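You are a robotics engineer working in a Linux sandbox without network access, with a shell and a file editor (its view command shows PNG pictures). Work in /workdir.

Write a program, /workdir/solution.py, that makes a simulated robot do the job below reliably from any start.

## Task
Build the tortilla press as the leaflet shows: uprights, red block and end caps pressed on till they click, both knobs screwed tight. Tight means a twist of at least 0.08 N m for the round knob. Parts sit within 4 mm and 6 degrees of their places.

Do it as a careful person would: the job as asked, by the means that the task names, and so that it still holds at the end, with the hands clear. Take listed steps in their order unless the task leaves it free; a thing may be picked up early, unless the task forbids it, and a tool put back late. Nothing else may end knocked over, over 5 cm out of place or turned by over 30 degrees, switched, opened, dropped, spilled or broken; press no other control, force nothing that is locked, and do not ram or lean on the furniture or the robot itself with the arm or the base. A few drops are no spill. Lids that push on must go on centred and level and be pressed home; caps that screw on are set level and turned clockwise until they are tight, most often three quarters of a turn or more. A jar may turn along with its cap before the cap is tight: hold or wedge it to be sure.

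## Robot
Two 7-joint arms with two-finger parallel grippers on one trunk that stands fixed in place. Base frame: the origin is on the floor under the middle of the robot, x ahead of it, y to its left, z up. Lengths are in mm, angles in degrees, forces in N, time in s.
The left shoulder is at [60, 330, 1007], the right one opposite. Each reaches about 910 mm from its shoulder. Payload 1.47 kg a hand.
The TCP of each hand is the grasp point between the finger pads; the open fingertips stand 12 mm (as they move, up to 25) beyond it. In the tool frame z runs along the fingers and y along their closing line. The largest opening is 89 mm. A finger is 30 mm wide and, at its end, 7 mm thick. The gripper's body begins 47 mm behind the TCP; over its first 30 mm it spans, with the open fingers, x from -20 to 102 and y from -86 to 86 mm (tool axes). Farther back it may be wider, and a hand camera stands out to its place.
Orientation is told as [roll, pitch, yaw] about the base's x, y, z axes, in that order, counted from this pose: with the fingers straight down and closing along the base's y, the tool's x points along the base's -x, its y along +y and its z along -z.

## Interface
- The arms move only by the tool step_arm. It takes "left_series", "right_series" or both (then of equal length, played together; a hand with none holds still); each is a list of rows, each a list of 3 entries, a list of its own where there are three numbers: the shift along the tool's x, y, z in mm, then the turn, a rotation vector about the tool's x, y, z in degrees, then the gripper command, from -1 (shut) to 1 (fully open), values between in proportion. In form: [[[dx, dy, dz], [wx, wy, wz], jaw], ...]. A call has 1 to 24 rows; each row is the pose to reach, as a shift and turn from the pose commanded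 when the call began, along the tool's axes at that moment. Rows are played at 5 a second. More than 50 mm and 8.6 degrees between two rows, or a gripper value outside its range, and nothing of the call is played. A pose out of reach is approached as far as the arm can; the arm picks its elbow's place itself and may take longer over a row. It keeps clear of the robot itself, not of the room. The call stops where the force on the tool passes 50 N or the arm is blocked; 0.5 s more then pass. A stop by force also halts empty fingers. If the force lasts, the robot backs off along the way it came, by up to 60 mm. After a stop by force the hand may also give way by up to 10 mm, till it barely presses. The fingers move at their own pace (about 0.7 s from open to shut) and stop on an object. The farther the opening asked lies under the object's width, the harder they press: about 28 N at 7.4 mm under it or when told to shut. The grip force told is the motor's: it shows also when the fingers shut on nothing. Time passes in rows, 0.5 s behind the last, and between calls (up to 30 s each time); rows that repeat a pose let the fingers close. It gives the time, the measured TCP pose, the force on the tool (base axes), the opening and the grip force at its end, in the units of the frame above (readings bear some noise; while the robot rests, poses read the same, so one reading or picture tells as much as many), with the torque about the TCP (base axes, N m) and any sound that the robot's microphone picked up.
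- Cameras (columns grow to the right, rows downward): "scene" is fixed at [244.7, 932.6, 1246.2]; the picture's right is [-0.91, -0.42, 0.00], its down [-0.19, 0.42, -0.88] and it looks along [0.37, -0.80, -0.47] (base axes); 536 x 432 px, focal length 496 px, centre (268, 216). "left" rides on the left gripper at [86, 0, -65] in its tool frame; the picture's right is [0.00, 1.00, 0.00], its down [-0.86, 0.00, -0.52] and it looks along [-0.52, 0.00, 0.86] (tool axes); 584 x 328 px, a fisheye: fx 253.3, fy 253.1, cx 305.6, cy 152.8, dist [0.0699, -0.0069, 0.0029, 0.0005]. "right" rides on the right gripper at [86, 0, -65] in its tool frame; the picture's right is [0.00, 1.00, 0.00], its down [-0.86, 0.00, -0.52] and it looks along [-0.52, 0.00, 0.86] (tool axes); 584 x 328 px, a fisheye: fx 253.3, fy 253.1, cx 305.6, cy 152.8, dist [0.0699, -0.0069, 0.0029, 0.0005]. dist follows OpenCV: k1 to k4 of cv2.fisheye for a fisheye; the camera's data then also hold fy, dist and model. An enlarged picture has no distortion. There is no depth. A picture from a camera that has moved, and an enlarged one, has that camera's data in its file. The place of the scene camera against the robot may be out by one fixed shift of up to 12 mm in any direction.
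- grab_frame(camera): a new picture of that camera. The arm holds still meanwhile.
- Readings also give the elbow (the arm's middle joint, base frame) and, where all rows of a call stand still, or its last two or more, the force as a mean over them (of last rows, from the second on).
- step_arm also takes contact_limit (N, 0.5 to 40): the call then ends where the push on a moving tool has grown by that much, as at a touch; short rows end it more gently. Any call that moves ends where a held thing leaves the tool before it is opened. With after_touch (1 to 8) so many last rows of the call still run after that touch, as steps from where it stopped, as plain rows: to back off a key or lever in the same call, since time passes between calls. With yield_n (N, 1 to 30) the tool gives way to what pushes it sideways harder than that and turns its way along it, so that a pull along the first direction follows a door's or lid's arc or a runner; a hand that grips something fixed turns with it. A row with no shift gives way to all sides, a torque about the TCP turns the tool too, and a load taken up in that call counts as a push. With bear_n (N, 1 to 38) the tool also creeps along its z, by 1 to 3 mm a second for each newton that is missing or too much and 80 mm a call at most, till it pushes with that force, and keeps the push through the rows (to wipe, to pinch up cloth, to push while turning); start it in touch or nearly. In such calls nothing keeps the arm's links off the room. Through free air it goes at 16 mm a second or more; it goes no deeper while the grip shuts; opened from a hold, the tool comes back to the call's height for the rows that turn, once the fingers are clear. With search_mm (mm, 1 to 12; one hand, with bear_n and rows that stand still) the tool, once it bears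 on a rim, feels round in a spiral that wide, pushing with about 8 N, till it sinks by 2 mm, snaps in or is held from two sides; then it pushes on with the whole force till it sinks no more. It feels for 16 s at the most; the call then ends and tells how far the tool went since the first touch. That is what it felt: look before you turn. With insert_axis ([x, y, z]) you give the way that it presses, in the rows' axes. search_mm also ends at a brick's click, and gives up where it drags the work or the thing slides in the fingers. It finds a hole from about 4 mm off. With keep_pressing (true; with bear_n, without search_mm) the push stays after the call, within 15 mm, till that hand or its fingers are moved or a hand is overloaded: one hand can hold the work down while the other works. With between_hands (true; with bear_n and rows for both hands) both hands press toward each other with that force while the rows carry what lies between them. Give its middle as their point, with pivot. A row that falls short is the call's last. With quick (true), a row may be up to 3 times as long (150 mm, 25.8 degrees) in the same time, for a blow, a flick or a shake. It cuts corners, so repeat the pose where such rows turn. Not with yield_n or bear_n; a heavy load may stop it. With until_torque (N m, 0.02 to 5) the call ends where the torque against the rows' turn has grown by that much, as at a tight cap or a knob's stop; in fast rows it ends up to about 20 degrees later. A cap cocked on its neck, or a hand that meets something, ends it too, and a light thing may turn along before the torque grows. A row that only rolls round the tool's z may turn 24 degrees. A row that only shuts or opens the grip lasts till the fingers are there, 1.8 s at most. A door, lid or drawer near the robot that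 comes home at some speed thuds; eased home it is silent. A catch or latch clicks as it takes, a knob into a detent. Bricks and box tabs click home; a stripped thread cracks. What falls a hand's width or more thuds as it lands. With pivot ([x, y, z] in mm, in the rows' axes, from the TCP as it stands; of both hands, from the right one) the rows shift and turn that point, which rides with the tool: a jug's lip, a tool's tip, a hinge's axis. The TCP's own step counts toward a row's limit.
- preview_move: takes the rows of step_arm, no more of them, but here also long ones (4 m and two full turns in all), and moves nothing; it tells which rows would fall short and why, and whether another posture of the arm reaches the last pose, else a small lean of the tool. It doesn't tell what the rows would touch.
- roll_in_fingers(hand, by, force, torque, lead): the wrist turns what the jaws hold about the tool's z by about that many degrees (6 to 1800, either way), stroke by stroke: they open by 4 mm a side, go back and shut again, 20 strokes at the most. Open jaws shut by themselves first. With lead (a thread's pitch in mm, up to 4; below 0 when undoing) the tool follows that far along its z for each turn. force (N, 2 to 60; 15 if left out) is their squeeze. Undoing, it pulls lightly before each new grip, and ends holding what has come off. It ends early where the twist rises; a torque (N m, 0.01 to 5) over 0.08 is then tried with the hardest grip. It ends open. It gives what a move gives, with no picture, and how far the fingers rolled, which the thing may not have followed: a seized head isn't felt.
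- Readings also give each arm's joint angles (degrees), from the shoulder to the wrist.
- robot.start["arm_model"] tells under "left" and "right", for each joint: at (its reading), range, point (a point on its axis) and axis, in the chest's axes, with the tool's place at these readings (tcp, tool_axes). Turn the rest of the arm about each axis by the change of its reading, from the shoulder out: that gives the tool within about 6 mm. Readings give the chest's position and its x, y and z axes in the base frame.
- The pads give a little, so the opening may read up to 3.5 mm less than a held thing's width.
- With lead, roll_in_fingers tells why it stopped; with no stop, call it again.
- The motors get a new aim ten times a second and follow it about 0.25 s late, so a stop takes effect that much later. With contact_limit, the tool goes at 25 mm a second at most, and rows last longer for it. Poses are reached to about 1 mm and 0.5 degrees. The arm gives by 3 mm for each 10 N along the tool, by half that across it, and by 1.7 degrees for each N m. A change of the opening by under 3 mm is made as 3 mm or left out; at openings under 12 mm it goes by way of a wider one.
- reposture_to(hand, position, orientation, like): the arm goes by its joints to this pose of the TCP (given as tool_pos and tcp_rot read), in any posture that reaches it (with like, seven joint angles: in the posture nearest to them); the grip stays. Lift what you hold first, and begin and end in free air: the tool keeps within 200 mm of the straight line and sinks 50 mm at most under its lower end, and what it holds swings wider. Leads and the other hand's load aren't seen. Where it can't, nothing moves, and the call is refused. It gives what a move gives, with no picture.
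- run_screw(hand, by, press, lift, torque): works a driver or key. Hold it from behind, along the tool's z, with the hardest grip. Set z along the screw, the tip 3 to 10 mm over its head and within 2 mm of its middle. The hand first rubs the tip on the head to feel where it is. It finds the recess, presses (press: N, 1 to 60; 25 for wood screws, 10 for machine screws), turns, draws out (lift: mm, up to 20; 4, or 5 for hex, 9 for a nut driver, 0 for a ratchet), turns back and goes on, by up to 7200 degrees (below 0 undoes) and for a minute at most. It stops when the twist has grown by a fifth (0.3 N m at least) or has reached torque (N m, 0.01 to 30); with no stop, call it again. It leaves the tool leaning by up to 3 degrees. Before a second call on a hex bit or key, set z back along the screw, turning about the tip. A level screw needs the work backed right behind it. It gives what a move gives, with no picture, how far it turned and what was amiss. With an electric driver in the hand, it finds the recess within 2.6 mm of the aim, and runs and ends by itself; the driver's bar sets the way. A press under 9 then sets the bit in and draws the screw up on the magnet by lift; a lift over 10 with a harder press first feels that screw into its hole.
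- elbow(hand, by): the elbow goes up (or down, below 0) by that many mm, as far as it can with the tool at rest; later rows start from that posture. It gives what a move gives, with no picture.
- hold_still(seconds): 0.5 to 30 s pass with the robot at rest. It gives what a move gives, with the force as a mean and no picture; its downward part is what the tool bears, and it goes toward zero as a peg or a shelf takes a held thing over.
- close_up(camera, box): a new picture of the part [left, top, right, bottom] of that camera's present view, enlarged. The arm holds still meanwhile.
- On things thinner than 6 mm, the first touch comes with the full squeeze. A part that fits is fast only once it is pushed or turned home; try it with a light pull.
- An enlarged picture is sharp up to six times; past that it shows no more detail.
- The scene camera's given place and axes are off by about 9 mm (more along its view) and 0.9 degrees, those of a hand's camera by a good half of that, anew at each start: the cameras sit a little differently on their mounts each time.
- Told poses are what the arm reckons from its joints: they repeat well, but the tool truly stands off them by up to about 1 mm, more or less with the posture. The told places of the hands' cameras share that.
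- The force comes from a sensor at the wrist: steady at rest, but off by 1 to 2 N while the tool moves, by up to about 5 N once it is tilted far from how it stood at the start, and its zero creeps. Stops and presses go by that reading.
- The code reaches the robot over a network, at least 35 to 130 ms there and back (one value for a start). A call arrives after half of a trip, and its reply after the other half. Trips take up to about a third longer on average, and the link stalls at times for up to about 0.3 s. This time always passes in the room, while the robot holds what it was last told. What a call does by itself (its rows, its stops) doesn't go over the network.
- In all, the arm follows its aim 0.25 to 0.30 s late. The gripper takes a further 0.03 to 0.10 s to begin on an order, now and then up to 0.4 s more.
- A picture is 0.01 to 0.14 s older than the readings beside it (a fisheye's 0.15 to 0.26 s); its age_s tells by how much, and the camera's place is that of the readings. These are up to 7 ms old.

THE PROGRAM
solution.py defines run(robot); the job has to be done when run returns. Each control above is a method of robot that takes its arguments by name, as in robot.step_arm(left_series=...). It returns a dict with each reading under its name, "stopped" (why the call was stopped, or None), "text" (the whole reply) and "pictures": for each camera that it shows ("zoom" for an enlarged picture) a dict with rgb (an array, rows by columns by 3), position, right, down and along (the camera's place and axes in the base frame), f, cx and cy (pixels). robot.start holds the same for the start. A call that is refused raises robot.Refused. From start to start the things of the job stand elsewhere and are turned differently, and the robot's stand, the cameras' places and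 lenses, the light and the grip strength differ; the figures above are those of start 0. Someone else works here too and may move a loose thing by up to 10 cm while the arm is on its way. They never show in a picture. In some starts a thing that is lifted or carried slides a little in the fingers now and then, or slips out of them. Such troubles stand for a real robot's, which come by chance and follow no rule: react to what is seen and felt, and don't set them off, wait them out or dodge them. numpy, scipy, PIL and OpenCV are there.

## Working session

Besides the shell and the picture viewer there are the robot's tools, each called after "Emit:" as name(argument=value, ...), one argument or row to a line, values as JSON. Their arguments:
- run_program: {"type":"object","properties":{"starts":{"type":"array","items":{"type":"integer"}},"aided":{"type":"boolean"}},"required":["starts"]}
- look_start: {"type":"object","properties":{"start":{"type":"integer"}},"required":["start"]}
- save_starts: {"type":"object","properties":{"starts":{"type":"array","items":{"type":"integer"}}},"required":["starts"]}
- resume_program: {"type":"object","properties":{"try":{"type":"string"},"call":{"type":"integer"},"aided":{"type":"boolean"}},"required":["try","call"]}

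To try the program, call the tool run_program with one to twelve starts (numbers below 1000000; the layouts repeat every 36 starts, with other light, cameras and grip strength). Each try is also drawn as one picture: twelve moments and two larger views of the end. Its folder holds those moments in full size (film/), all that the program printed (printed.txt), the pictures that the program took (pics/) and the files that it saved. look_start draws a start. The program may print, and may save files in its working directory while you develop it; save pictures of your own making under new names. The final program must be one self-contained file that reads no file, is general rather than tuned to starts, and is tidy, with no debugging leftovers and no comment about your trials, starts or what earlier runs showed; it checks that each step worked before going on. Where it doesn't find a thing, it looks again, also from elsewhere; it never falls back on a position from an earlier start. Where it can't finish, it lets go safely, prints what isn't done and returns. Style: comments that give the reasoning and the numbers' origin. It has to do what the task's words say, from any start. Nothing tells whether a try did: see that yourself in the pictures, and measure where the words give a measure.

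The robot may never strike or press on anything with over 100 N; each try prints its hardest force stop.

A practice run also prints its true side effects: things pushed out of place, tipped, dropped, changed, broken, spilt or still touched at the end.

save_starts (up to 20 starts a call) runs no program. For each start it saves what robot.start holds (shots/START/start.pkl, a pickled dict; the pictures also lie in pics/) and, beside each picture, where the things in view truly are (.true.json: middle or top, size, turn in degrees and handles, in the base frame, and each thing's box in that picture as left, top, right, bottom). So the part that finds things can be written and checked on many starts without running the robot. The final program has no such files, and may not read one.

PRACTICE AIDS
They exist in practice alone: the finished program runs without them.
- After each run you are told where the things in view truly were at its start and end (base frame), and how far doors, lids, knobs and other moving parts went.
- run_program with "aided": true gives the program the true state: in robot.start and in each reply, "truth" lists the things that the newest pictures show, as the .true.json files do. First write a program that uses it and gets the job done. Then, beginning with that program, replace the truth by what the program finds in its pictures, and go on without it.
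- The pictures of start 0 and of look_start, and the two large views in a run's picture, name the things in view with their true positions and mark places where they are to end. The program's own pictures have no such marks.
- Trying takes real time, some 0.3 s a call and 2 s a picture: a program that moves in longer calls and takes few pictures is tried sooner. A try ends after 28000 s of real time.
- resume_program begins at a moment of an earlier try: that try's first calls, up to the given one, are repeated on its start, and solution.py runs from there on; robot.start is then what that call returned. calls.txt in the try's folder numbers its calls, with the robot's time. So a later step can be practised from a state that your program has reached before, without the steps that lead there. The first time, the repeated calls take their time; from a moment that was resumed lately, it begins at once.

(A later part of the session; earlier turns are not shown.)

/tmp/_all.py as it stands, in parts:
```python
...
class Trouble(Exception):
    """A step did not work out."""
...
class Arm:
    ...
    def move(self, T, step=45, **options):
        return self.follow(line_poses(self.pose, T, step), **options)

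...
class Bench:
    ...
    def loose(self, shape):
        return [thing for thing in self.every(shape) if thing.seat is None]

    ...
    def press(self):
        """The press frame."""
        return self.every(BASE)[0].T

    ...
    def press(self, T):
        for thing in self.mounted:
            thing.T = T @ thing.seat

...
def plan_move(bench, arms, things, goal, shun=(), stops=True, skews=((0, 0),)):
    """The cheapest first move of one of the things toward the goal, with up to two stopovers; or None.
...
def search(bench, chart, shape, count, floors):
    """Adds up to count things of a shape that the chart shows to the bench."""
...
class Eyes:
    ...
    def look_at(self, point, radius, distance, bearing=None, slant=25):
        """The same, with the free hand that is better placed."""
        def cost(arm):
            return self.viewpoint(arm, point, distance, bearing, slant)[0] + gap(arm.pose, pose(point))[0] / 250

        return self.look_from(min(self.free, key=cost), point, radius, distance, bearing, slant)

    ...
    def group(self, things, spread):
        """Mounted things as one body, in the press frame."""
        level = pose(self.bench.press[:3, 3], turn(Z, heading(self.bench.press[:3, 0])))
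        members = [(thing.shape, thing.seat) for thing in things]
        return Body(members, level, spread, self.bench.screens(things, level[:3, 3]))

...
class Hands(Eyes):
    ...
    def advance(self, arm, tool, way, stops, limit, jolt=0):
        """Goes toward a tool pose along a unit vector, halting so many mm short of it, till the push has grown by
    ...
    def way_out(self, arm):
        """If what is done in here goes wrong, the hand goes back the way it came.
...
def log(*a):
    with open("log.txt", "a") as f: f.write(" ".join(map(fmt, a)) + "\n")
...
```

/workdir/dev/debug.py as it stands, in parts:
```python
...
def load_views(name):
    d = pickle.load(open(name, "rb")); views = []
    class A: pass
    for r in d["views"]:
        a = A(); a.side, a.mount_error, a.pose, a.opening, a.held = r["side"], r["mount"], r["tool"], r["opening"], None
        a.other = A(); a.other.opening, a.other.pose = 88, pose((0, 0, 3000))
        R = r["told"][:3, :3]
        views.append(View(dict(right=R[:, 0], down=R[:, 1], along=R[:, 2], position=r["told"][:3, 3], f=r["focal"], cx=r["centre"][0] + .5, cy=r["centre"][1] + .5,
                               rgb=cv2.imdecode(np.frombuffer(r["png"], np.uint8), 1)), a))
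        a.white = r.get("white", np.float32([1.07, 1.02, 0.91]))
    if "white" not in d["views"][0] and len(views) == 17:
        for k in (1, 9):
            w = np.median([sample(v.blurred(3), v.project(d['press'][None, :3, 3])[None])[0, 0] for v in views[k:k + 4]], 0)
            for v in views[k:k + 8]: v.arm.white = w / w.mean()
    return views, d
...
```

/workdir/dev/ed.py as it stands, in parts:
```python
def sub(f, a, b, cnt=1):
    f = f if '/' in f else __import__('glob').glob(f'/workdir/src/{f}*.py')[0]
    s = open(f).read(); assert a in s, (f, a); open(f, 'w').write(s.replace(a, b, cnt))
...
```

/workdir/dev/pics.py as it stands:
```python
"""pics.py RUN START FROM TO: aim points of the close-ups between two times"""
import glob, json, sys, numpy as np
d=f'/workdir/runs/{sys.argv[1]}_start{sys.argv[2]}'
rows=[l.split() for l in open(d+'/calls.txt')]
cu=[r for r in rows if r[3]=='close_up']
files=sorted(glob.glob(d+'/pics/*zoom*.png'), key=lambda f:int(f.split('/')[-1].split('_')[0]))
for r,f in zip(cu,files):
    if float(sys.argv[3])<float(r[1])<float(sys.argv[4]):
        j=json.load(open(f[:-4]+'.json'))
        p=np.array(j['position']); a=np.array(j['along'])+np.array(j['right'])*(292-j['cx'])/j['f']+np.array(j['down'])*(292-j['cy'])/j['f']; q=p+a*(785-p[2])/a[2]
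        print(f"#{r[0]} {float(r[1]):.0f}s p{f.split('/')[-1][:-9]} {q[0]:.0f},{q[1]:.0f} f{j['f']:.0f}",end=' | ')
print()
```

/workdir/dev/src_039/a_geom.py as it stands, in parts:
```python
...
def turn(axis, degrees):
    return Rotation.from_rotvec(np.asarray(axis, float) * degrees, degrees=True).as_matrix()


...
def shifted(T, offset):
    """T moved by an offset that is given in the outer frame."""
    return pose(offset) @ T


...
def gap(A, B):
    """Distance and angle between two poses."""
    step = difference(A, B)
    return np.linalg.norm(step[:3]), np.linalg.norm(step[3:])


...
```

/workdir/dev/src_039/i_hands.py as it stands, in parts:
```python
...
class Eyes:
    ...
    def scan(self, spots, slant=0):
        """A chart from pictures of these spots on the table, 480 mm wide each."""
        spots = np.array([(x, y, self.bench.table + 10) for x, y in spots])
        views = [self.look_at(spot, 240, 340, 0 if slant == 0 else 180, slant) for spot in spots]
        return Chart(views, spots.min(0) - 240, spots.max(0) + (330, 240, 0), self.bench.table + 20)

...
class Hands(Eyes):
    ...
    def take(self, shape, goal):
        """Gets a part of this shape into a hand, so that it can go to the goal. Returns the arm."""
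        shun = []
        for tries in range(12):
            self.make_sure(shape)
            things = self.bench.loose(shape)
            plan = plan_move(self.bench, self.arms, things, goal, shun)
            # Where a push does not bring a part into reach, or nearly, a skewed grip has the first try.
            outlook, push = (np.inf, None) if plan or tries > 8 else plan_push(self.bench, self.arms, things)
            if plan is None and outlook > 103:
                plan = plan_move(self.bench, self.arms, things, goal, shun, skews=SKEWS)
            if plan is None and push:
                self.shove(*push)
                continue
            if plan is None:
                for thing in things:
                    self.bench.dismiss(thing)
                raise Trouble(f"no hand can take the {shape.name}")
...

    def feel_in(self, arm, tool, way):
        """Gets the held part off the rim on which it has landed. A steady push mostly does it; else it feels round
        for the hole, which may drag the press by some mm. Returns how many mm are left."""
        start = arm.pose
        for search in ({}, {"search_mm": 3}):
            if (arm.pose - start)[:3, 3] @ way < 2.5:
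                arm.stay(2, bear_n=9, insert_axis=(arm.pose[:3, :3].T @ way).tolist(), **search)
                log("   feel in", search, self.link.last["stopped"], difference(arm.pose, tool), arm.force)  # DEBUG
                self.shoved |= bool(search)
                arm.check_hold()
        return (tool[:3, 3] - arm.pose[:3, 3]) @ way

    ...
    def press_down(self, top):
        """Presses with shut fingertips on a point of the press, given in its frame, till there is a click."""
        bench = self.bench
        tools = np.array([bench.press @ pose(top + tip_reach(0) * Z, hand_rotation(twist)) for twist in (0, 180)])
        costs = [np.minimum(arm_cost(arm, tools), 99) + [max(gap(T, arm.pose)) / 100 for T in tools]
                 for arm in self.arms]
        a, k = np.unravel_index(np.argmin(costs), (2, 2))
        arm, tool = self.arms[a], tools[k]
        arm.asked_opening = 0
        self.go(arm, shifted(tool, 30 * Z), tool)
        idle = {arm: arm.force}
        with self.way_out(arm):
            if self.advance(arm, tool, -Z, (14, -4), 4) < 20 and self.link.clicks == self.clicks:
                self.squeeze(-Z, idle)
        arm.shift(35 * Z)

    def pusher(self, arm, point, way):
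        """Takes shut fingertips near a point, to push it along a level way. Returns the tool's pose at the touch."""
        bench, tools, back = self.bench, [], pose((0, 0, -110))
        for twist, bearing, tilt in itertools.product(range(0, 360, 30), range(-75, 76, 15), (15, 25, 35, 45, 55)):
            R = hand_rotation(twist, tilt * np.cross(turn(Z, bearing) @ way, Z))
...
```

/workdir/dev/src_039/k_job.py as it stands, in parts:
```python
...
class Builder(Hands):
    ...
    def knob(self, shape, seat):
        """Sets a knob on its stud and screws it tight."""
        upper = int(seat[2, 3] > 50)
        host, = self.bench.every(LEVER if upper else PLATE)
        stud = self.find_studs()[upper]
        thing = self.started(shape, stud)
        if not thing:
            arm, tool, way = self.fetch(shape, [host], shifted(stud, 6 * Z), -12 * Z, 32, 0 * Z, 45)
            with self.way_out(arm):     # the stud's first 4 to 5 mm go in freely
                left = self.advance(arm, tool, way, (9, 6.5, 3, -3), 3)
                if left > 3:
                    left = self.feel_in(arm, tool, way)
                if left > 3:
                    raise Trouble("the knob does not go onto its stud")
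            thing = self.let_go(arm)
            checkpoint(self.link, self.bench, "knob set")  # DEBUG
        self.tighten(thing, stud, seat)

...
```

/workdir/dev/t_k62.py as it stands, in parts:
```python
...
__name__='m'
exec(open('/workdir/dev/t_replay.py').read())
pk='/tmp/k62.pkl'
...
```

```bash
cd /workdir; sed -n 1,215p src/g_plan.py
```

```text
# ----------------------------------------------------------------------------
# Choosing a grasp, and a place to lay a part down where one grasp will not do
# ----------------------------------------------------------------------------
LEAN_LIMIT = 62     # beyond this the wrist comes down to the table
REGRASP_COST = 5    # all costs are about 1 for what is a little awkward
APPROACH = 36.0     # the fingers come and go along their length over this distance
RELEASE_PLAY = 9    # they open by this much to let a part go
SKEWS = tuple(itertools.product((0, -12, 12, -24, 24, -36, 36, -45, 45), (0, -10, 10)))


class Grasps:
    """All ways to hold a shape, as tool poses in its frame; [k, t] is way k on its twin t."""

    def __init__(self, shape):
        rows = []
        for axis, width, points in shape.holds:
            tip = tip_reach(width)
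            pad = np.array([(x, width / 2 - 1.2, tip - z)
                            for x in np.arange(-13.5, 14, 3) for z in np.arange(1.5, 39, 3)])
            balls = hand_balls(width + 8)
            sides = (1,) if shape is KNOB else (1, -1)      # a knob's twins hold the other side already
            for point, a, past, side in itertools.product(points, range(0, 360, 15),
                                                          (-6, -3, 0, 3, 6.5, 12, 18), sides):
                z = turn(axis, a) @ np.roll(axis, 1)
                G = pose(point + (past - tip) * z, np.array([np.cross(side * axis, z), side * axis, z]).T)
                touching = apply(G, pad[shape.distance(apply(G, pad)) < 0] * (1, 0, 1))
                area = 9 * len(touching)
                if area < 80 or (shape.distance(apply(G, balls[:, :3])) - balls[:, 3] - 4 * balls[:, 4]).min() < 3:
                    continue
                contact = touching.mean(0)
                # Two pads of 28 N at a friction of 0.5 hold 28 N mm for each mm that the contact spreads.
                spread = np.linalg.norm(touching - contact, axis=1).mean()
                strain = 0.01 * shape.grams * (np.linalg.norm(contact - shape.middle) + 5) / (28 * spread)
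                rows.append((G, width, area, apply(inv(G), contact), 250 / area + 4 * strain))
        tools, self.widths, self.areas, self.contacts, self.costs = map(np.array, zip(*rows))
        self.tools = np.array(shape.twins)[None] @ tools[:, None]


grasps_of = functools.cache(Grasps)


def lean(tools):
    return np.degrees(np.arccos(np.clip(-tools[..., 2, 2], -1, 1)))


def arm_cost(arm, tools, lean_limit=LEAN_LIMIT):
    """Grows as the hand leans, the arm nears its full length or folds up, and the last joint nears its stop."""
    stretch, roll, wrist = arm.posture(tools)
    cost = (lean(tools) / 45) ** 2 + (np.maximum(np.abs(roll) - 120, 0) / 40) ** 2
    cost += (np.maximum(stretch - 0.86, 0) / 0.06) ** 2 + (np.maximum(0.5 - stretch, 0) / 0.1) ** 2
    cost += (np.maximum(-arm.sign * wrist[..., 1] - 0.5 * (wrist[..., 0] - 250), 0) / 80) ** 2     # across the trunk
    cost += (np.maximum(290 - np.hypot(wrist[..., 0], 0.7 * wrist[..., 1]), 0) / 25) ** 2           # close before it
    if arm.other.busy:  # seen from above, the two arms have to stay apart from the shoulders to the hands
        def outline(arm, tools):
            hub = tools[..., :2, 3] - WRIST_BACK * tools[..., :2, 2]
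            return hub[..., None, :] + np.linspace(0, 0.7, 6)[:, None] * (arm.shoulder[:2] - hub)[..., None, :]

        between = outline(arm, tools)[..., None, :] - outline(arm.other, arm.other.pose)
        apart = np.linalg.norm(between, axis=-1).min((-1, -2))
        cost += (np.maximum(210 - apart, 0) / 20) ** 2
    return np.where((lean(tools) > lean_limit) | (stretch > 0.99) | (stretch < 0.36), np.inf, cost)


def hand_cost(bench, arm, tools, widths, play, thing, lean_limit=LEAN_LIMIT, way_in=None):
    """The cost of each tool pose with the fingers open by play round the thing, and of getting there
    along the fingers. The thing itself is left out; with way_in, the shut hand also comes that way."""
    cost = arm_cost(arm, tools, lean_limit)
    if way_in is not None:
        cost = np.maximum(cost, arm_cost(arm, pose(-way_in) @ tools, lean_limit))
    for width in np.unique(widths):
        room = np.full(len(tools), FAR)
        moves = [(width, 0 * Z, 0)] + [(width + play, 0 * Z, back) for back in (0, APPROACH / 2, APPROACH)]
        for opening, offset, back in moves + ([] if way_in is None else [(width, -way_in, 0)]):
            left = np.flatnonzero((widths == width) & np.isfinite(cost) & (room > 1.5))
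            if len(left):
                there = pose(offset) @ tools[left] @ pose((0, 0, -back))
                room[left] = np.minimum(room[left], bench.hand_room(arm, there, opening, [thing]))
        cost += np.where(widths != width, 0, np.where(room > 1.5, 2.5 / np.maximum(room, 1), np.inf))
    return cost


class Goal:
    """A pose for a part, the way in which it gets there, how far the hand may lean there,
    and the point of the part that the hand's camera should see meanwhile."""

    def __init__(self, T, way_in=-20 * Z, lean_limit=LEAN_LIMIT, watch=None):
        self.T, self.way_in, self.lean_limit, self.watch = T, way_in, lean_limit, watch

    def costs(self, bench, arm, thing, tools, widths):
        """For tool poses in the part's frame, with a last axis for its twins."""
        stack, widths = (self.T @ tools).reshape(-1, 4, 4), np.repeat(widths, tools.shape[-3])
        cost = hand_cost(bench, arm, stack, widths, RELEASE_PLAY, thing, self.lean_limit, self.way_in)
        if self.watch is not None:
            point = apply(self.T, self.watch)
            sight = np.einsum("nji,nj->ni", stack[:, :3, :3], point - stack[:, :3, 3]) - CAMERA_MOUNT[:3, 3]
            # The camera sees from -5 to 68 degrees off the fingers' line.
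            off_axis = np.abs(np.degrees(np.arctan2(-sight[:, 0], sight[:, 2])) - 32)
            cost += np.minimum((np.maximum(off_axis - 32, 0) / 5) ** 2, 4)
            spot, eyes = point - self.way_in, (stack @ CAMERA_MOUNT)[:, :3, 3] - self.way_in
            cost += 2 * ~in_sight(eyes, spot, bench.screens([thing], spot))
        return cost.reshape(tools.shape[:-2])


def resting(shape, up, yaw, spot):
    """The pose of a shape that lies on a spot with its direction up pointing upward."""
    R = turn(Z, yaw) @ aligning(up, Z)
    return pose(np.r_[spot[:2] - (R @ shape.middle)[:2], spot[2] - (shape.corners @ R.T)[:, 2].min()], R)


def free_spot(bench, thing):
    """The roomiest flat place for a part, on the base's disc, a board or the table between them."""
    spots = [bench.press[:3, 3]]
    for board in bench.every(PLATE_BOARD, LEVER_BOARD):
        inset = min(thing.shape.radius, 70) + 5
        spots += [apply(board.T, (x, y, 0)) for x in np.linspace(inset - 165, 165 - inset, 9)
                  for y in np.linspace(inset - 120, 120 - inset, 7)]
    spots = np.array(spots)
    flats = bench.every(PLATE_BOARD, LEVER_BOARD, BASE)
    room = bench.room(spots + 15 * Z, flats + [thing], table=False) - thing.shape.radius
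    for board in flats:
        for low, high in board.shape.boxes[1:]:
            fitting = apply(board.T, (low + high) / 2)
            room = np.minimum(room, np.linalg.norm(spots - fitting, axis=1) - 25 - thing.shape.radius)
    # Both the part's own side and a point 540 mm ahead, where a hand can lean every way, are near.
    handy = vec(540, np.clip(thing.middle[1], -330, 330), 0)
    return spots[np.argmax(np.minimum(room, 60) - 0.15 * np.linalg.norm((spots - handy)[:, :2], axis=1))]


def stopovers(bench, thing):
    """The poses in which a part can be laid on the free spot. A long one may fit there only some ways round."""
    shape, spot = thing.shape, free_spot(bench, thing)
    # One grip turns a part by 90 degrees, and a knob on its head needs 107. Let go level, it sinks by the rest itself.
    ups = shape.rests + [Y] * int(shape is KNOB and thing.T[2, 2] < -0.5)
    poses = np.array([resting(shape, up, yaw, spot) for up in ups
                      for yaw in (range(0, 360, 30) if abs(up[2]) < 1 or len(shape.twins) < 24 else [0])])
    room = bench.room(apply_each(poses, shape.samples[::2, :3]) + 5 * Z, [thing]).min(1)
    return [Goal(T) for T in poses[room >= min(room.max(), 3)]]


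def pick_options(bench, arm, thing, skew=(0, 0)):
    """For each way to hold the thing: the cost of taking it so, the tool pose and the opening to come with.
    skew turns the hand out of true, about the vertical and about the level line along the pads;
    the shutting fingers then turn the part. That is a last resort, as it may shove what lies beside it."""
    grasps = grasps_of(thing.shape)
    count, twins = grasps.tools.shape[:2]
    tools, widths = (thing.T @ grasps.tools).reshape(-1, 4, 4), np.repeat(grasps.widths, twins)
    plays = [(16, 0), (9, 1.5)]
    if any(skew):
        contacts = np.einsum("nij,nj->ni", tools[:, :3, :3], np.repeat(grasps.contacts, twins, 0)) + tools[:, :3, 3]
        R = turn(Z, skew[0]) @ turn(unit(np.cross(Z, tools[:, :3, 1])), skew[1])
        tools[:, :3, 3] = contacts + np.einsum("nij,nj->ni", R, tools[:, :3, 3] - contacts)
        tools[:, :3, :3] = R @ tools[:, :3, :3]
        plays = [(14 + 0.75 * abs(skew[0]) + 0.3 * abs(skew[1]), 2 + 0.1 * abs(skew[0]) + 0.2 * abs(skew[1]))]
    costs = np.array([hand_cost(bench, arm, tools, widths, play, thing) + extra for play, extra in plays])
    best = costs.min(0).reshape(count, twins).argmin(1) + twins * np.arange(count)
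    openings = widths + np.array(plays)[costs.argmin(0), 0]
    # A tilt of 10 degrees raises one pad by 6 mm, and turned fingers would push the end of a part away.
    unsafe = grasps.areas < 80 + 12 * abs(skew[1])
    if skew[0]:
        off_middle = np.linalg.norm(contacts[best] - thing.middle, axis=1)
        unsafe |= off_middle > thing.shape.radius - 14 - 18 * np.tan(np.radians(abs(skew[0])))
    cost = np.where(unsafe, np.inf, costs.min(0)[best] + grasps.costs)
    return cost, tools[best], openings[best], grasps.tools.reshape(-1, 4, 4)[best]


class Plan:
    def __init__(self, cost, arm, thing, tool, opening, grasp, width, goal):
        self.cost, self.arm, self.thing, self.opening, self.width, self.goal = cost, arm, thing, opening, width, goal
        self.tool = inv(thing.T) @ tool     # where the tool goes, in the part's frame
        self.in_hand = inv(grasp)           # where the part then is, in the tool frame


def plan_move(bench, arms, things, goal, shun=(), stops=True, skews=((0, 0),)):
    """The cheapest first move of one of the things toward the goal, with up to two stopovers; or None.
    shun: tool poses that have failed."""
    grasps = grasps_of(things[0].shape)
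    picks = functools.cache(functools.partial(pick_options, bench))

    def place_costs(place, thing):
        return np.array([place.costs(bench, arm, thing, grasps.tools, grasps.widths).min(1) for arm in arms])

    def cheapest(things, targets):
        plans = []
        for thing, (a, arm), skew in itertools.product(things, enumerate(arms), skews):
            cost, tools, openings, holds = picks(arm, thing, skew)
            for failed in shun:     # a trace over 2.9 is a turn of under 18 degrees
                cost = cost + 6 * (np.einsum("nij,ij->n", tools[:, :3, :3], failed[:3, :3]) > 2.9)
            for place, costs, rest in targets:
                k = np.argmin(cost + costs[a])
                plans.append(Plan(cost[k] + costs[a, k] + rest, arm, thing, tools[k], openings[k],
                                  holds[k], grasps.widths[k], place))
        return min(plans, key=lambda plan: plan.cost)

    direct = (goal, place_costs(goal, things[0] if len(things) == 1 else None), 0)
    plan = cheapest(things, [direct])
    if plan.cost > REGRASP_COST + 4 and stops:
        thing = min(things, key=lambda thing: min(picks(arm, thing, skew)[0].min() for arm in arms for skew in skews))
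        places = stopovers(bench, thing)
        costs = np.array([place_costs(place, thing) for place in places])
        rest = (costs + direct[1] + grasps.costs).min((1, 2)) + REGRASP_COST
        hops = np.array([(costs + c + grasps.costs).min((1, 2)) for c in costs]) + REGRASP_COST
        targets = [direct, *zip(places, costs, np.minimum(rest, (hops + rest).min(1)))]
        plan = min(plan, cheapest([thing], targets), key=lambda plan: plan.cost)
    return plan if np.isfinite(plan.cost) else None


# ----------------------------------------------------------------------------
# Pushing a part to where it can be taken. The hand reaches far only by leaning outward, and it can
# lean only along its pads; so a far part has to point at the robot. Others lie too close together.
# ----------------------------------------------------------------------------
def slide(thing, point, way):
    """The poses, 5 mm apart, of a lying part whose point is pushed along a level way, for as long as the finger
    stays within 40 degrees of square to its side. It bears on its corners, so the friction of the table
```

```bash
cd /workdir; ls runs/038_start*/ | head -20; cat dev/lg; python3 - <<'EOF'
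import glob,re
for f in sorted(glob.glob('runs/0[23][0-9]_start*/log*.txt')):
    L=open(f).read().splitlines(); cur=None; out=[]
    for i,l in enumerate(L):
        m=re.search(r'plan (\w+)',l)
        if m: cur=m.group(1)
        if cur=='knob' and ('feel in' in l): out.append(l.strip()[:170])
    if out: print(f.split('/')[1]); print('   '+'\n   '.join(out))
EOF
```

```text
runs/038_start18/:
calls.txt
calls_log.txt
cp_0273_finding_the_kit.json
cp_0308_setting_the_base_straight.json
cp_0351_taken_cheek.json
cp_0395_the_first_cheek.json
cp_0450_taken_cheek.json
cp_0494_the_second_cheek.json
cp_0568_taken_post.json
cp_0633_the_first_post.json
cp_0692_taken_post.json
cp_0733_the_second_post.json
cp_0749_taken_plate.json
cp_0786_the_plate.json
cp_0800_taken_long_pin.json
cp_0833_the_long_pin.json
cp_0848_taken_block.json
cp_0892_the_block.json
cp_0906_taken_lever.json
#!/bin/bash
# lg RUN START [N]: tail of the log
grep -v "^search [a-z ]* *[[(]\|^ *[~^]*$" /workdir/runs/$1_start$2/log.txt | sed 's/np.float64//g; s/\([0-9]\.[0-9][0-9]\)[0-9]*/\1/g; s/  */ /g' | tail -${3:-20} | cut -c1-${4:-190}
025_start7
   feel in None [2.7 3.1 -0.5 -0.4 0.6 0.8] [-1.7 -3.2 7.4]
027_start12
   feel in None [0.2 1 -1 -0.6 0.9 -0.1] [-4.4 -0.3 7.6]
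035_start1
   feel in {} None [0.6 0.3 6.2 0.1 -0.6 0] [-2.5 1.8 9.5]
   feel in {'search_mm': 3} stopped in row 2 (left hand): it sank and bears again, or is held from two sides; the commanded pose is now the measured one [-0.2 -2.8 0.8 -0.2 
035_start18
   feel in {} None [0.5 0.2 5.9 0 0.1 -0.2] [-2.3 3.2 8.9]
   feel in {'search_mm': 3} None [3.4 2.6 0.4 -1.2 -0.1 -1.8] [0.3 1.5 7.6]
036_start22
   feel in {} None [0.5 -0.2 6.2 0 -0.6 0.1] [-1.4 2.1 9]
   feel in {'search_mm': 3} stopped in row 2 (left hand): it sank and bears again, or is held from two sides; the commanded pose is now the measured one [2.5 2.1 0.1 -0.3 -0
036_start51
   feel in {} None [0.1 0.4 0.8 -0.1 0.3 0] [0.3 0.7 1.1]
038_start18
   feel in {} None [1.9 -0.1 4.9 -0.5 0.1 0.3] [-0.4 2.3 7.6]
   feel in {'search_mm': 3} None [3.1 1.5 -0.3 -0.8 0.4 -1.2] [-4 0.8 7.7]
038_start40
   feel in {} None [0.5 -0.1 0.9 0 -0.1 0] [0.8 1.7 3.7]
038_start6
   feel in {} None [0.8 -0.1 5.5 -0.3 -0.5 -0.4] [-5.8 -2.7 11.6]
   feel in {'search_mm': 3} stopped in row 2 (right hand): it sank and bears again, or is held from two sides; the commanded pose is now the measured one [0 -2.6 0.4 0.1 -0.
038_start7
   feel in {} None [0.1 -0.1 1.3 0.1 -0.1 0.1] [-4.3 1 6.2]
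```

```bash
cd /workdir; python3 - <<'EOF'
import glob,re
def sq(l): return re.sub(r'\s+',' ',re.sub(r'(\d\.\d\d)\d*',r'\1',l))
tot=0
for f in sorted(glob.glob('runs/03[5-8]_start*/log.txt')):
    L=open(f).read().splitlines(); cur=None; blocks=[]
    for l in L:
        m=re.search(r'plan (\w+)',l)
        if m:
            cur=m.group(1)
            if cur=='knob': blocks.append([])
        if cur=='knob' and blocks: blocks[-1].append(l)
    for B in blocks:
        if not any('advance' in l for l in B): continue
        tot+=1
        k=[sq(l) for l in B if re.search(r'knob [\d.]+ \[',l) and 'plan' not in l and 'inspect' not in l][:1]
        if any('search_mm' in l for l in B):
            print(f.split('/')[1])
            for l in B:
                if re.search('compare|watch|feel in|plan|grip ',l): print('   ',sq(l)[:60]+' .. '+sq(l)[-70:] if len(sq(l))>130 else sq(l))
            print('   ',k)
print(tot)
EOF
```

```text
035_start1
    plan knob left 3.29 [503.2 156.8 785.2][178.6 -42.7 -88] 46.00 True
     grip 29.50 30 [0.1 0.2 -0.1 0.3 -0.1 -0.3]
     watch 1.51 [598.4 -123.9 973.2][180 30 -75] [0.7 1.1 0.5 1 0.9 2.9]
     compare [-1.3 0.2 0.2 0 0.9 -0.1] 0.90 host [1 1.3 -1.8 0.4 -0.6 0] 0.78 cam ([-0.4 -0.4 -0.5 0.1 -0.1 0])
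     compare [-0.5 0.2 -1.1 0 0.5 0] 0.83 host [1.1 2.7 -1.8 0.1 0 -0.1] 0.78 cam ([-1.3 -0.7 -0.7 0.1 -0.2 0])
     compare [-1.1 0.4 -1.3 0.1 0.6 -0.1] 0.83 host [1.3 2.6 -1.6 0.1 -0.2 -0.1] 0.79 cam ([-1.3 -0.5 -0.4 0.1 -0.2 0])
     feel in {} None [0.6 0.3 6.2 0.1 -0.6 0] [-2.5 1.8 9.5]
     feel in {'search_mm': 3} stopped in row 2 (left hand): it s ..  is now the measured one [-0.2 -2.8 0.8 -0.2 -1.4 -0.2] [-0.2 0.5 0.5]
    [' knob 0.87 [-0.7 -3.1 1.7 -0.1 0.1 0]']
035_start18
    plan knob left 1.85 [630.4 243.3 787.5][-179.9 0 17.4] 46.00 True
     grip 29.60 30 [-0.1 0.3 -0.3 0.1 0.1 0.3]
     watch 1.67 [488 -181.1 882.4][-180 30 -105] [2.3 1.3 2.5 2.7 2.7 2.9]
     compare [-0.3 -0.2 -0.8 -0.8 0.7 -0.1] 0.74 host [0.2 0.1 0.5 0.2 0 0] 0.72 cam ([-0.5 0.1 3 -0.1 0.1 0.1])
     compare [-1.3 -0.2 -0.3 -0.9 0 -0.1] 0.81 host [0.3 -0.3 0.4 0.3 -0.8 -0.2] 0.80 cam ([0.4 0.6 1.8 0.1 0 0.1])
     feel in {} None [0.5 0.2 5.9 0 0.1 -0.2] [-2.3 3.2 8.9]
     feel in {'search_mm': 3} None [3.4 2.6 0.4 -1.2 -0.1 -1.8] [0.3 1.5 7.6]
    [' knob 0.60 [-2.2 -0.9 2.1 0.1 -0.1 0]']
036_start22
    plan knob left 1.84 [567.5 163.7 787.2][179.8 0.4 -125.3] 46.00 True
     grip 29.60 30 [-0.2 0.4 -0.9 -0.3 0.2 -0.2]
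     watch 1.44 [485.7 -222.3 879.9][-180 30 -105] [1.2 1 1.8 2.4 2.5 2.9]
     compare [-0.7 -0.3 1.1 -0.6 0.6 -0.1] 0.82 host [1.2 0.4 2.6 0.5 -0.3 -0.5] 0.72
     compare [-1.3 -0.4 1.8 -1.2 0.7 -0.2] 0.90 host [-0.6 0.2 1.7 0 0.1 0.1] 0.66
     feel in {} None [0.5 -0.2 6.2 0 -0.6 0.1] [-1.4 2.1 9]
     feel in {'search_mm': 3} stopped in row 2 (left hand): it s .. pose is now the measured one [2.5 2.1 0.1 -0.3 -0.5 0] [-0.1 -0.2 0.1]
    [' knob 0.65 [-1.3 -1.6 4.9 0 -0.1 0]']
038_start18
    plan knob left 1.84 [631 250.6 787.3][-179.9 0.2 -30.4] 46.00 True
     grip 29.60 30 [-0.1 0.4 0.2 0 -0.2 0.1]
     watch 1.40 [470.6 -183.4 882.4][-180 30 -105] [1.1 0.8 1.8 2.3 2.6 2.9]
     compare [-0.2 -0.7 0.4 0.5 0 -0.1] 0.82 host [0.5 -1 0.6 0.3 0.1 0.1] 0.75
     compare [-0.9 -0.5 0.6 -0.1 -0.4 -0.1] 0.86 host [0.4 -1.8 0.5 0.3 -1 -0.3] 0.79
     feel in {} None [1.9 -0.1 4.9 -0.5 0.1 0.3] [-0.4 2.3 7.6]
     feel in {'search_mm': 3} None [3.1 1.5 -0.3 -0.8 0.4 -1.2] [-4 0.8 7.7]
    [' knob 0.67 [-0.6 0.1 2.8 0 -0.1 0]']
038_start6
    plan knob right 1.82 [523 89.5 788.7][179.9 2 114.7] 46.00 True
     grip 29.60 30 [0.2 -0.2 -0.3 -0.2 0.1 -0.1]
     watch 1.84 [417 -61.2 882][180 30 120] [2.3 1.3 2.5 2.7 2.7 2.9]
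     compare [-0.5 -1 -0.4 2.1 1.6 -0.1] 0.80 host [-0.1 0.2 1 0.4 -0.4 0.2] 0.76
     compare [0.6 -0.1 -0.9 0.8 3.1 0] 0.78 host [0.6 0 1.2 0.1 -0.7 0] 0.76
     feel in {} None [0.8 -0.1 5.5 -0.3 -0.5 -0.4] [-5.8 -2.7 11.6]
     feel in {'search_mm': 3} stopped in row 2 (right hand): it  .. ed pose is now the measured one [0 -2.6 0.4 0.1 -0.7 0.7] [-0.8 0 0.7]
    [' knob 0.67 [-0.9 0.3 3 0 0.1 0]']
48
```

```bash
cd /workdir; python3 - <<'EOF'
import glob,re
def sq(l): return re.sub(r'\s+',' ',re.sub(r'(\d\.\d\d)\d*',r'\1',l))
last=[]
for f in sorted(glob.glob('runs/03[5-8]_start*/log.txt')):
    L=open(f).read().splitlines(); cur=None; blocks=[]
    for l in L:
        m=re.search(r'plan (\w+)',l)
        if m:
            cur=m.group(1)
            if cur=='knob': blocks.append([])
        if cur=='knob' and blocks: blocks[-1].append(l)
    for B in blocks:
        A=[l for l in B if 'advance' in l]
        if A:
            m=re.search(r'advance (\S+) \[(\S+) (\S+) (\S+)\] \[.*?\] \[(\S+) (\S+) (\S+)\] (\w+)',sq(A[-1]))
            last.append((float(m.group(4)),m.group(1),m.group(7),m.group(8)[0]))
print(sorted(last))
EOF
for r in 035_start5 038_start2; do echo $r; grep -n -B6 -A4 "rolled.*force" runs/$r/log.txt | cut -c1-200 | sed 's/\([0-9]\.[0-9][0-9]\)[0-9]*/\1/g; s/  */ /g' | head -30; done
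```

```text
[(-0.1, '-3', '1.1', 'T'), (0.1, '-3', '-0.2', 'T'), (0.1, '-3', '-0.3', 'T'), (0.1, '-3', '0.8', 'T'), (0.2, '-3', '1.5', 'T'), (0.3, '-3', '0.6', 'T'), (0.3, '-3', '0.9', 'T'), (0.4, '-3', '-0.5', 'T'), (0.4, '-3', '0.4', 'T'), (0.4, '-3', '0.5', 'T'), (0.4, '-3', '0.8', 'T'), (0.4, '-3', '1', 'T'), (0.4, '-3', '1', 'T'), (0.4, '-3', '1.3', 'T'), (0.5, '-3', '0.2', 'T'), (0.5, '-3', '0.5', 'T'), (0.5, '-3', '1.1', 'T'), (0.6, '-3', '-0.1', 'T'), (0.6, '-3', '0.2', 'T'), (0.6, '-3', '0.5', 'T'), (0.7, '-3', '0.3', 'T'), (0.7, '-3', '0.7', 'T'), (0.8, '-3', '0.6', 'T'), (0.9, '-3', '0.1', 'T'), (0.9, '-3', '0.4', 'T'), (0.9, '-3', '0.9', 'T'), (1.0, '-3', '0.2', 'T'), (1.0, '-3', '0.4', 'T'), (1.0, '-3', '0.4', 'T'), (1.0, '-3', '0.7', 'T'), (1.0, '-3', '0.8', 'T'), (1.0, '-3', '0.9', 'T'), (1.1, '-3', '0.4', 'T'), (1.1, '-3', '0.9', 'T'), (1.3, '-3', '0.3', 'T'), (1.3, '-3', '0.8', 'T'), (1.3, '-3', '0.9', 'T'), (1.5, '-3', '0.4', 'T'), (1.5, '-3', '0.8', 'T'), (1.8, '-3', '0.5', 'T'), (4.8, '3', '-0.2', 'T'), (5.2, '3', '0.1', 'T'), (5.2, '3', '0.2', 'T'), (5.3, '3', '0.4', 'T'), (5.7, '3', '0.4', 'T'), (6.0, '3', '0.8', 'T'), (6.3, '3', '0.5', 'T'), (6.8, '3', '1.8', 'T')]
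035_start5
464- stroke left 15 (15 15)
465- knob 0.63 [-0.1 -0.3 3 0 -0.1 0]
466- rolled 42.00 None [-0.3 0.8 1.4]
467- rolled 84.00 None [-0.6 1.1 1.3]
468- rolled 126.00 None [-0.3 0.6 1.2]
469- rolled 168.00 None [-0.3 0.6 1.2]
470: rolled 183.00 the force on the tool passed its limit at 50 N (the readings are from after the stop); the commanded pose is now the measured one [-0.7 3 -2.5]
471- rolled 225.00 None [0 0.9 1.5]
472- rolled 267.00 None [-0.3 0.7 1]
473- rolled 309.00 None [-0.6 1 1.4]
474- rolled 351.00 None [-0.1 0.9 1.2]
038_start2
489- rolled 1296.00 None [-1.5 0.6 0.3]
490- rolled 1344.00 None [-1.5 0.8 0.6]
491- rolled 1392.00 None [-1.8 0.6 0.8]
492- rolled 1440.00 None [-1.8 0.5 0.5]
493- rolled 1488.00 None [-1.8 0.6 0.4]
494- rolled 1536.00 None [-1.9 0.7 0.4]
495: rolled 1551.00 the force on the tool passed its limit at 50 N (the readings are from after the stop); the commanded pose is now the measured one [-2.4 -0.1 0.5]
496- rolled 1599.00 None [-1.4 0.7 0.6]
497- rolled 1647.00 None [-1.7 0.8 0.6]
498- rolled 1695.00 None [-1.7 0.6 0.6]
499- rolled 1743.00 None [-1.6 0.6 0.6]
```

```bash
cd /workdir; for r in 035_start5 038_start2; do echo $r; grep -n -B4 -A3 "passed its limit" runs/$r/calls_log.txt | cut -c1-420 | sed 's/\([0-9]\.[0-9][0-9]\)[0-9]*/\1/g; s/  */ /g' | head -12; done; grep -n "def trace_call" -A14 dev/debug.py
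```

```text
035_start5
1094-#1094 t=1637.7 roll_in_fingers {'hand': 'left', 'by': 42, 'torque': 0.15, 'lead': 1} l p=[520.6, -70.2, 843.3] r=[-0.1, 0.0, 144.0] F=[-0.3, 0.6, 1.2] M=[-0.1, -0.05, 0.0] o=42.2 g=0.0 q=[31, 35, 13, 90, -9, 56, 10] || fingers rolled: 42.0 | strokes: 1
1095-#1095 t=1639.5 step_arm {'left_series': 6, 'contact_limit': 8} l p=[520.9, -69.8, 842.9] r=[0.0, -0.2, -173.9] F=[-0.3, 1.1, 1.4] M=[-0.17, -0.05, -0.01] o=38.9 g=0.0 q=[37, 34, 5, 90, -3, 56, 49]
1096-#1096 t=1645.7 roll_in_fingers {'hand': 'left', 'by': 42, 'torque': 0.15, 'lead': 1} l p=[520.8, -69.9, 842.8] r=[-0.1, -0.1, 144.1] F=[-0.3, 0.6, 1.2] M=[-0.1, -0.04, -0.01] o=42.2 g=0.0 q=[31, 35, 13, 90, -9, 56, 10] || fingers rolled: 42.0 | strokes: 1
1097-#1097 t=1647.5 step_arm {'left_series': 6, 'contact_limit': 8} l p=[520.8, -71.0, 843.5] r=[0.1, -0.2, -173.9] F=[-0.4, 1.2, 1.0] M=[-0.19, -0.07, 0.0] o=39.2 g=0.1 q=[37, 34, 5, 90, -3, 56, 49]
1098:#1098 t=1651.1 roll_in_fingers {'hand': 'left', 'by': 42, 'torque': 0.15, 'lead': 1} l p=[522.1, -69.1, 842.0] r=[-0.1, 0.4, 175.2] F=[-0.7, 3.0, -2.5] M=[-0.05, -0.05, 0.01] o=28.5 g=27.2 q=[35, 34, 7, 91, -5, 55, 39] || stops so far: 1, the hardest at 50 N | stopped: the force on the tool passed its limit at 50 N (the readings are from after the stop); the commanded pose is now the measured one | fingers rolle
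1099-#1099 t=1652.5 step_arm {'left_series': 2, 'contact_limit': 8} l p=[521.6, -71.7, 845.9] r=[0.1, -0.1, -174.2] F=[-0.3, 0.9, 1.5] M=[-0.14, -0.05, -0.01] o=39.2 g=0.1 q=[37, 34, 5, 90, -3, 56, 49] || stops so far: 1, the hardest at 50 N
1100-#1100 t=1658.3 roll_in_fingers {'hand': 'left', 'by': 42, 'torque': 0.15, 'lead': 1} l p=[522.2, -67.5, 846.5] r=[0.0, 0.2, 143.8] F=[0.0, 0.9, 1.5] M=[-0.15, 0.0, 0.0] o=41.1 g=0.0 q=[30, 34, 13, 90, -9, 56, 10] || stops so far: 1, the hardest at 50 N | fingers rolled: 42.0 | strokes: 1
1101-#1101 t=1660.1 step_arm {'left_series': 6, 'contact_limit': 8} l p=[520.4, -69.7, 842.7] r=[0.1, 0.1, -174.0] F=[-0.4, 0.6, 1.2] M=[-0.1, -0.07, -0.01] o=38.1 g=0.1 q=[37, 34, 5, 91, -4, 55, 49] || stops so far: 1, the hardest at 50 N
038_start2
1147-#1147 t=1821.1 roll_in_fingers {'hand': 'left', 'by': 48, 'torque': 0.15, 'lead': 1} l p=[489.9, -57.2, 839.0] r=[-0.2, -0.1, 128.7] F=[-1.8, 0.6, 0.4] M=[-0.1, -0.25, -0.02] o=42.0 g=0.0 q=[28, 30, 16, 100, -10, 52, -3] || fingers rolled: 48.0 | strokes: 1
1148-#1148 t=1823.1 step_arm {'left_series': 7, 'contact_limit': 8} l p=[489.5, -58.6, 839.8] r=[0.0, -0.3, 177.2] F=[-1.7, 0.4, 0.5] M=[-0.08, -0.25, -0.02] o=39.2 g=0.1 q=[36, 29, 8, 100, -4, 52, 42]
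1149-#1149 t=1829.2 roll_in_fingers {'hand': 'left', 'by': 48, 'torque': 0.15, 'lead': 1} l p=[490.3, -57.5, 839.5] r=[0.0, -0.1, 129.0] F=[-1.9, 0.7, 0.4] M=[-0.1, -0.27, -0.02] o=42.0 g=0.1 q=[28, 30, 16, 100, -10, 52, -2] || fingers rolled: 48.0 | strokes: 1
1150-#1150 t=1831.2 step_arm {'left_series': 7, 'contact_limit': 8} l p=[489.3, -57.9, 839.0] r=[0.3, 0.0, 177.2] F=[-1.7, 0.3, 0.6] M=[-0.05, -0.21, -0.02] o=38.8 g=0.0 q=[35, 29, 8, 100, -4, 51, 42]
1151:#1151 t=1834.0 roll_in_fingers {'hand': 'left', 'by': 48, 'torque': 0.15, 'lead': 1} l p=[488.6, -58.4, 838.7] r=[0.2, -0.1, 177.3] F=[-2.4, -0.1, 0.5] M=[-0.06, -0.17, -0.01] o=28.5 g=27.4 q=[36, 29, 8, 100, -4, 51, 42] || stops so far: 1, the hardest at 50 N | stopped: the force on the tool passed its limit at 50 N (the readings are from after the stop); the commanded pose is now the measured one | fingers rol
1152-#1152 t=1835.3 step_arm {'left_series': 1, 'contact_limit': 8} l p=[490.4, -57.3, 840.2] r=[0.2, -0.1, 177.3] F=[-1.6, 0.7, 0.4] M=[-0.12, -0.23, -0.02] o=39.2 g=0.1 q=[35, 29, 8, 100, -4, 52, 42] || stops so far: 1, the hardest at 50 N
1153-#1153 t=1841.4 roll_in_fingers {'hand': 'left', 'by': 48, 'torque': 0.15, 'lead': 1} l p=[489.1, -60.5, 840.4] r=[0.2, -0.1, 128.8] F=[-1.4, 0.7, 0.6] M=[-0.11, -0.21, -0.01] o=41.5 g=0.0 q=[28, 30, 16, 99, -10, 52, -2] || stops so far: 1, the hardest at 50 N | fingers rolled: 48.0 | strokes: 1
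1154-#1154 t=1843.4 step_arm {'left_series': 7, 'contact_limit': 8} l p=[490.1, -57.8, 839.2] r=[-0.2, 0.3, 177.4] F=[-1.6, 0.7, 0.3] M=[-0.12, -0.22, -0.01] o=38.8 g=0.1 q=[36, 29, 7, 100, -5, 52, 43] || stops so far: 1, the hardest at 50 N
14:def trace_call(link, name, args, reply):
15-    CALLS[0] += 1
16-    extra = [l for l in reply["text"].split("\n") if not l.startswith(("left_", "right_", "chest", "t:", "left joints", "right joints"))]
17-    s = f"#{CALLS[0]} t={link.last['t']} {name} " + str({k: (len(v) if k.endswith('series') else np.round(v, 2).tolist() if isinstance(v, (list, float)) else v) for k, v in args.items()})
18-    if name not in ("close_up", "hold_still", "preview_move"):
19-        for h in ("left", "right"):
20-            if h + "_series" in args or args.get("hand") == h:
21-                s += f" {h[0]} p={reply[h+'_tool_pos']} r={reply[h+'_tcp_rot']} F={reply[h+'_contact_force']} M={reply[h+'_torque']} o={reply[h+'_opening']} g={reply[h+'_finger_force']} q={np.round(reply[h+'_joint angles']).astype(int).tolist()}"
22-    if name == "close_up":
23-        side = args["camera"]
24-        with open("views.txt", "a") as f: f.write(f"{CALLS[0]} {side} {link.last[side + '_opening']}\n")
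25-        extra = []
26-    with open("calls_log.txt", "a") as f: f.write(s + (" || " + " | ".join(extra) if extra else "") + "\n")
27-    if reply.get("truth"): link.truth = reply["truth"]
28-def overlay(name, views, items, scale=0.75):
```

```bash
cd /workdir; cp -r src dev/src_040; cat > /tmp/e.py <<'EOF'
import sys; sys.path.insert(0,'/workdir/dev')
from ed import *
sub('i','''    def feel_in(self, arm, tool, way):''','''    def dab(self, arm, tool, way, asides, stops, limit, depth):
        """Advances at one place beside the aim after another, drawing back in between, till fewer than depth mm
        are left. This is for parts that would turn in the fingers if they were dragged. Returns the mm left."""
        for aside in asides:
            beside = shifted(tool, aside)
            arm.move(shifted(beside, -(stops[0] + 3) * way), 2)
            left = self.advance(arm, beside, way, stops, limit)
            if left < depth:
                break
        return left

    def feel_in(self, arm, tool, way):''')
sub('k','''            with self.way_out(arm):
                for aside in (0, 1.3, -1.3, 2.6, -2.6):     # the uprights leave it 1 mm to either side
                    beside = shifted(tool, aside * self.bench.press[:3, 1])
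                    arm.move(shifted(beside, -37 * way), 2)
                    left = self.advance(arm, beside, way, (34, 31, 28, 16, 6, 2.5, -3), 2)
                    if left < 24:
                        break
                if left > 6:
''','''            asides = np.outer((0, 1.3, -1.3, 2.6, -2.6), self.bench.press[:3, 1])   # it has 1 mm to either side
            with self.way_out(arm):
                if self.dab(arm, tool, way, asides, (34, 31, 28, 16, 6, 2.5, -3), 2, 24) > 6:
''')
sub('k','''            with self.way_out(arm):     # the stud's first 4 to 5 mm go in freely
                left = self.advance(arm, tool, way, (9, 6.5, 3, -3), 3)
                if left > 3:
                    left = self.feel_in(arm, tool, way)
                if left > 3:
                    raise Trouble("the knob does not go onto its stud")
''','''            # The stud's first 4 to 5 mm go in freely, from about 1 mm off; so the tries lie 1.5 mm apart,
            # like a sunflower's seeds. A knob that sinks much farther has missed the stud altogether.
            asides = [0.8 * np.sqrt(k) * turn(Z, 137.5 * k) @ X for k in range(20)]
            with self.way_out(arm):
                if not -2.5 < self.dab(arm, tool, way, asides, (9, 6.5, 3, -4), 3, 3) < 3:
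                    raise Trouble("the knob does not go onto its stud")
''')
sub('i','''            things = self.bench.loose(shape)
            plan = plan_move(self.bench, self.arms, things, goal, shun)
''','''            things = self.bench.loose(shape)
            # One that has been left askew at the goal would be knocked off by its twin.
            things = [thing for thing in things if gap(thing.T, goal.T)[0] < 2 * shape.radius + 15] or things
            plan = plan_move(self.bench, self.arms, things, goal, shun)
''')
sub('i','''        views = [self.look_at(spot, 240, 340, 0 if slant == 0 else 180, slant) for spot in spots]
''','''        views = []
        for spot in spots:
            try:
                views.append(self.look_at(spot, 240, 340, 0 if slant == 0 else 180, slant))
            except Trouble:     # the pictures overlap, so one can be spared
                if len(views) + 1 < np.flatnonzero((spots == spot).all(1))[0]:
                    raise
''')
EOF
sed -n 1,30p dev/ed.py; grep -n "def gap" -A6 src/a_geom.py; grep -n "radius" src/b_shape.py | head -5; grep -n "self.scan(" src/*.py
```

```text
def sub(f, a, b, cnt=1):
    f = f if '/' in f else __import__('glob').glob(f'/workdir/src/{f}*.py')[0]
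    s = open(f).read(); assert a in s, (f, a); open(f, 'w').write(s.replace(a, b, cnt))
def between(f, a, b, new):
    """replace from the start of a up to (not including) b; b=None: to the end"""
    f = f if '/' in f else __import__('glob').glob(f'/workdir/src/{f}*.py')[0]
    s = open(f).read(); i = s.index(a); j = len(s) if b is None else s.index(b, i + 1); open(f, 'w').write(s[:i] + new + s[j:])
77:def gap(A, B):
78-    """Distance and angle between two poses."""
79-    step = difference(A, B)
80-    return np.linalg.norm(step[:3]), np.linalg.norm(step[3:])
81-
82-
83-def angle(a, b):
13:    of the rounding, the edge's direction, both faces' normals, the radius, a weight and a kind.
27:    def ring(self, centre, normal, radius, side=1.0, rounding=0.0, weight=1.0, kind=PLAIN):
31:        for a in np.linspace(0, 360, max(14, int(6.3 * radius / self.spacing)), endpoint=False):
33:            point = centre + radius * out - rounding * (normal + side * out)
36:    def hole(self, centre, normal, radius, weight=1.0):
src/i_hands.py:117:        chart = self.scan([self.centre[:2] + (x, side * y) for side in (1, -1) for x, y in ring])
src/i_hands.py:160:            search(self.bench, self.scan(spots, slant), shape, KIT[shape] - count, self.floors(np.mean(spots, 0)))
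src/i_hands.py:210:            chart = self.scan([bench.press[:2, 3] + (0, y) for y in (aside, -aside)], slant)
```

```bash
cd /workdir; python3 dev/pics.py 040 62 2200 3000 | tr '|' '\n' | awk '{printf "%s %s %s|", $2,$4,$5}' | cut -c1-3800
```

```text
2200s 548,-19 f493|2202s 574,-1 f519|2210s 542,-9 f500|2218s 507,-55 f684|2223s 510,-62 f685|2234s 495,-43 f747|2241s 455,8 f388|2244s 555,-132 f386|2249s 486,-94 f388|2252s 706,-95 f386|2256s 486,125 f386|2265s 709,124 f378|2272s 489,343 f374|2275s 709,343 f374|2279s 490,573 f376|2283s 709,574 f375|2291s 486,-314 f384|2294s 705,-315 f386|2301s 486,-546 f388|2305s 706,-545 f386|2317s 738,-249 f856|2329s 736,-228 f861|2341s 746,-254 f856|2348s 705,-168 f386|2351s 810,-307 f419|2357s 485,-95 f385|2360s 706,-95 f388|2364s 486,125 f386|2373s 710,124 f373|2380s 490,343 f377|2384s 709,344 f375|2388s 489,574 f375|2392s 709,573 f375|2404s 713,236 f806|2416s 715,272 f802|2430s 737,228 f809|2438s 689,321 f377|2442s 793,182 f407|2449s 489,-96 f374|2453s 712,-97 f409|2457s 488,123 f375|2461s 710,123 f374|2468s 489,344 f376|2472s 710,343 f373|2477s 489,574 f375|2481s 709,573 f374|2493s 722,259 f806|2505s 726,261 f807|2517s 723,257 f809|2526s 683,327 f376|2530s 786,187 f409|2538s 489,-96 f376|2542s 712,-97 f409|2546s 489,123 f375|2549s 710,123 f375|2557s 489,343 f375|2560s 710,343 f375|2564s 490,574 f375|2568s 709,574 f372|2576s 485,-316 f389|2580s 705,-315 f386|2584s 486,-545 f386|2587s 706,-545 f388|2598s 669,321 f404|2602s 766,185 f328|2608s 474,-94 f404|2629s 705,-92 f365|2634s 479,125 f414|2644s 699,124 f351|2652s 476,351 f404|2655s 695,350 f402|2665s 475,581 f402|2669s 700,576 f356|2677s 481,-308 f416|2680s 699,-311 f414|2685s 479,-548 f415|2695s 706,-546 f365|2707s 552,-16 f508|2709s 577,-13 f536|2717s 540,-8 f515|2720s 487,-95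 f386|2725s 706,-95 f388|2729s 487,125 f386|2732s 711,125 f420|2747s 490,343 f373|2750s 708,343 f379|2754s 489,573 f376|2758s 710,574 f375|2769s 723,242 f797|2780s 726,262 f796|2793s 737,237 f809|2802s 693,319 f376|2805s 796,179 f409|2815s 713,232 f797|2826s 715,268 f802|2840s 738,225 f804|2848s 690,317 f375|2851s 795,178 f411|2857s 490,-96 f376|2861s 713,-96 f409|2865s 489,124 f375|2869s 710,124 f376|2875s 489,343 f374|2879s 710,344 f376|2883s 490,573 f375|2887s 709,574 f375|2893s 485,-315 f386|2896s 706,-315 f385|2901s 486,-546 f388|2905s 705,-545 f385|2918s 738,-249 f866|2930s 735,-227 f855|2942s 746,-255 f856|2948s 705,-167 f388|2952s 810,-306 f419|2962s 963,-502 f1458|2965s 968,-484 f1456|2975s 965,-509 f1456|2979s 946,-429 f396|2990s 552,-17 f506|2992s 577,-13 f536|3000s 540,-8 f517|  |
```

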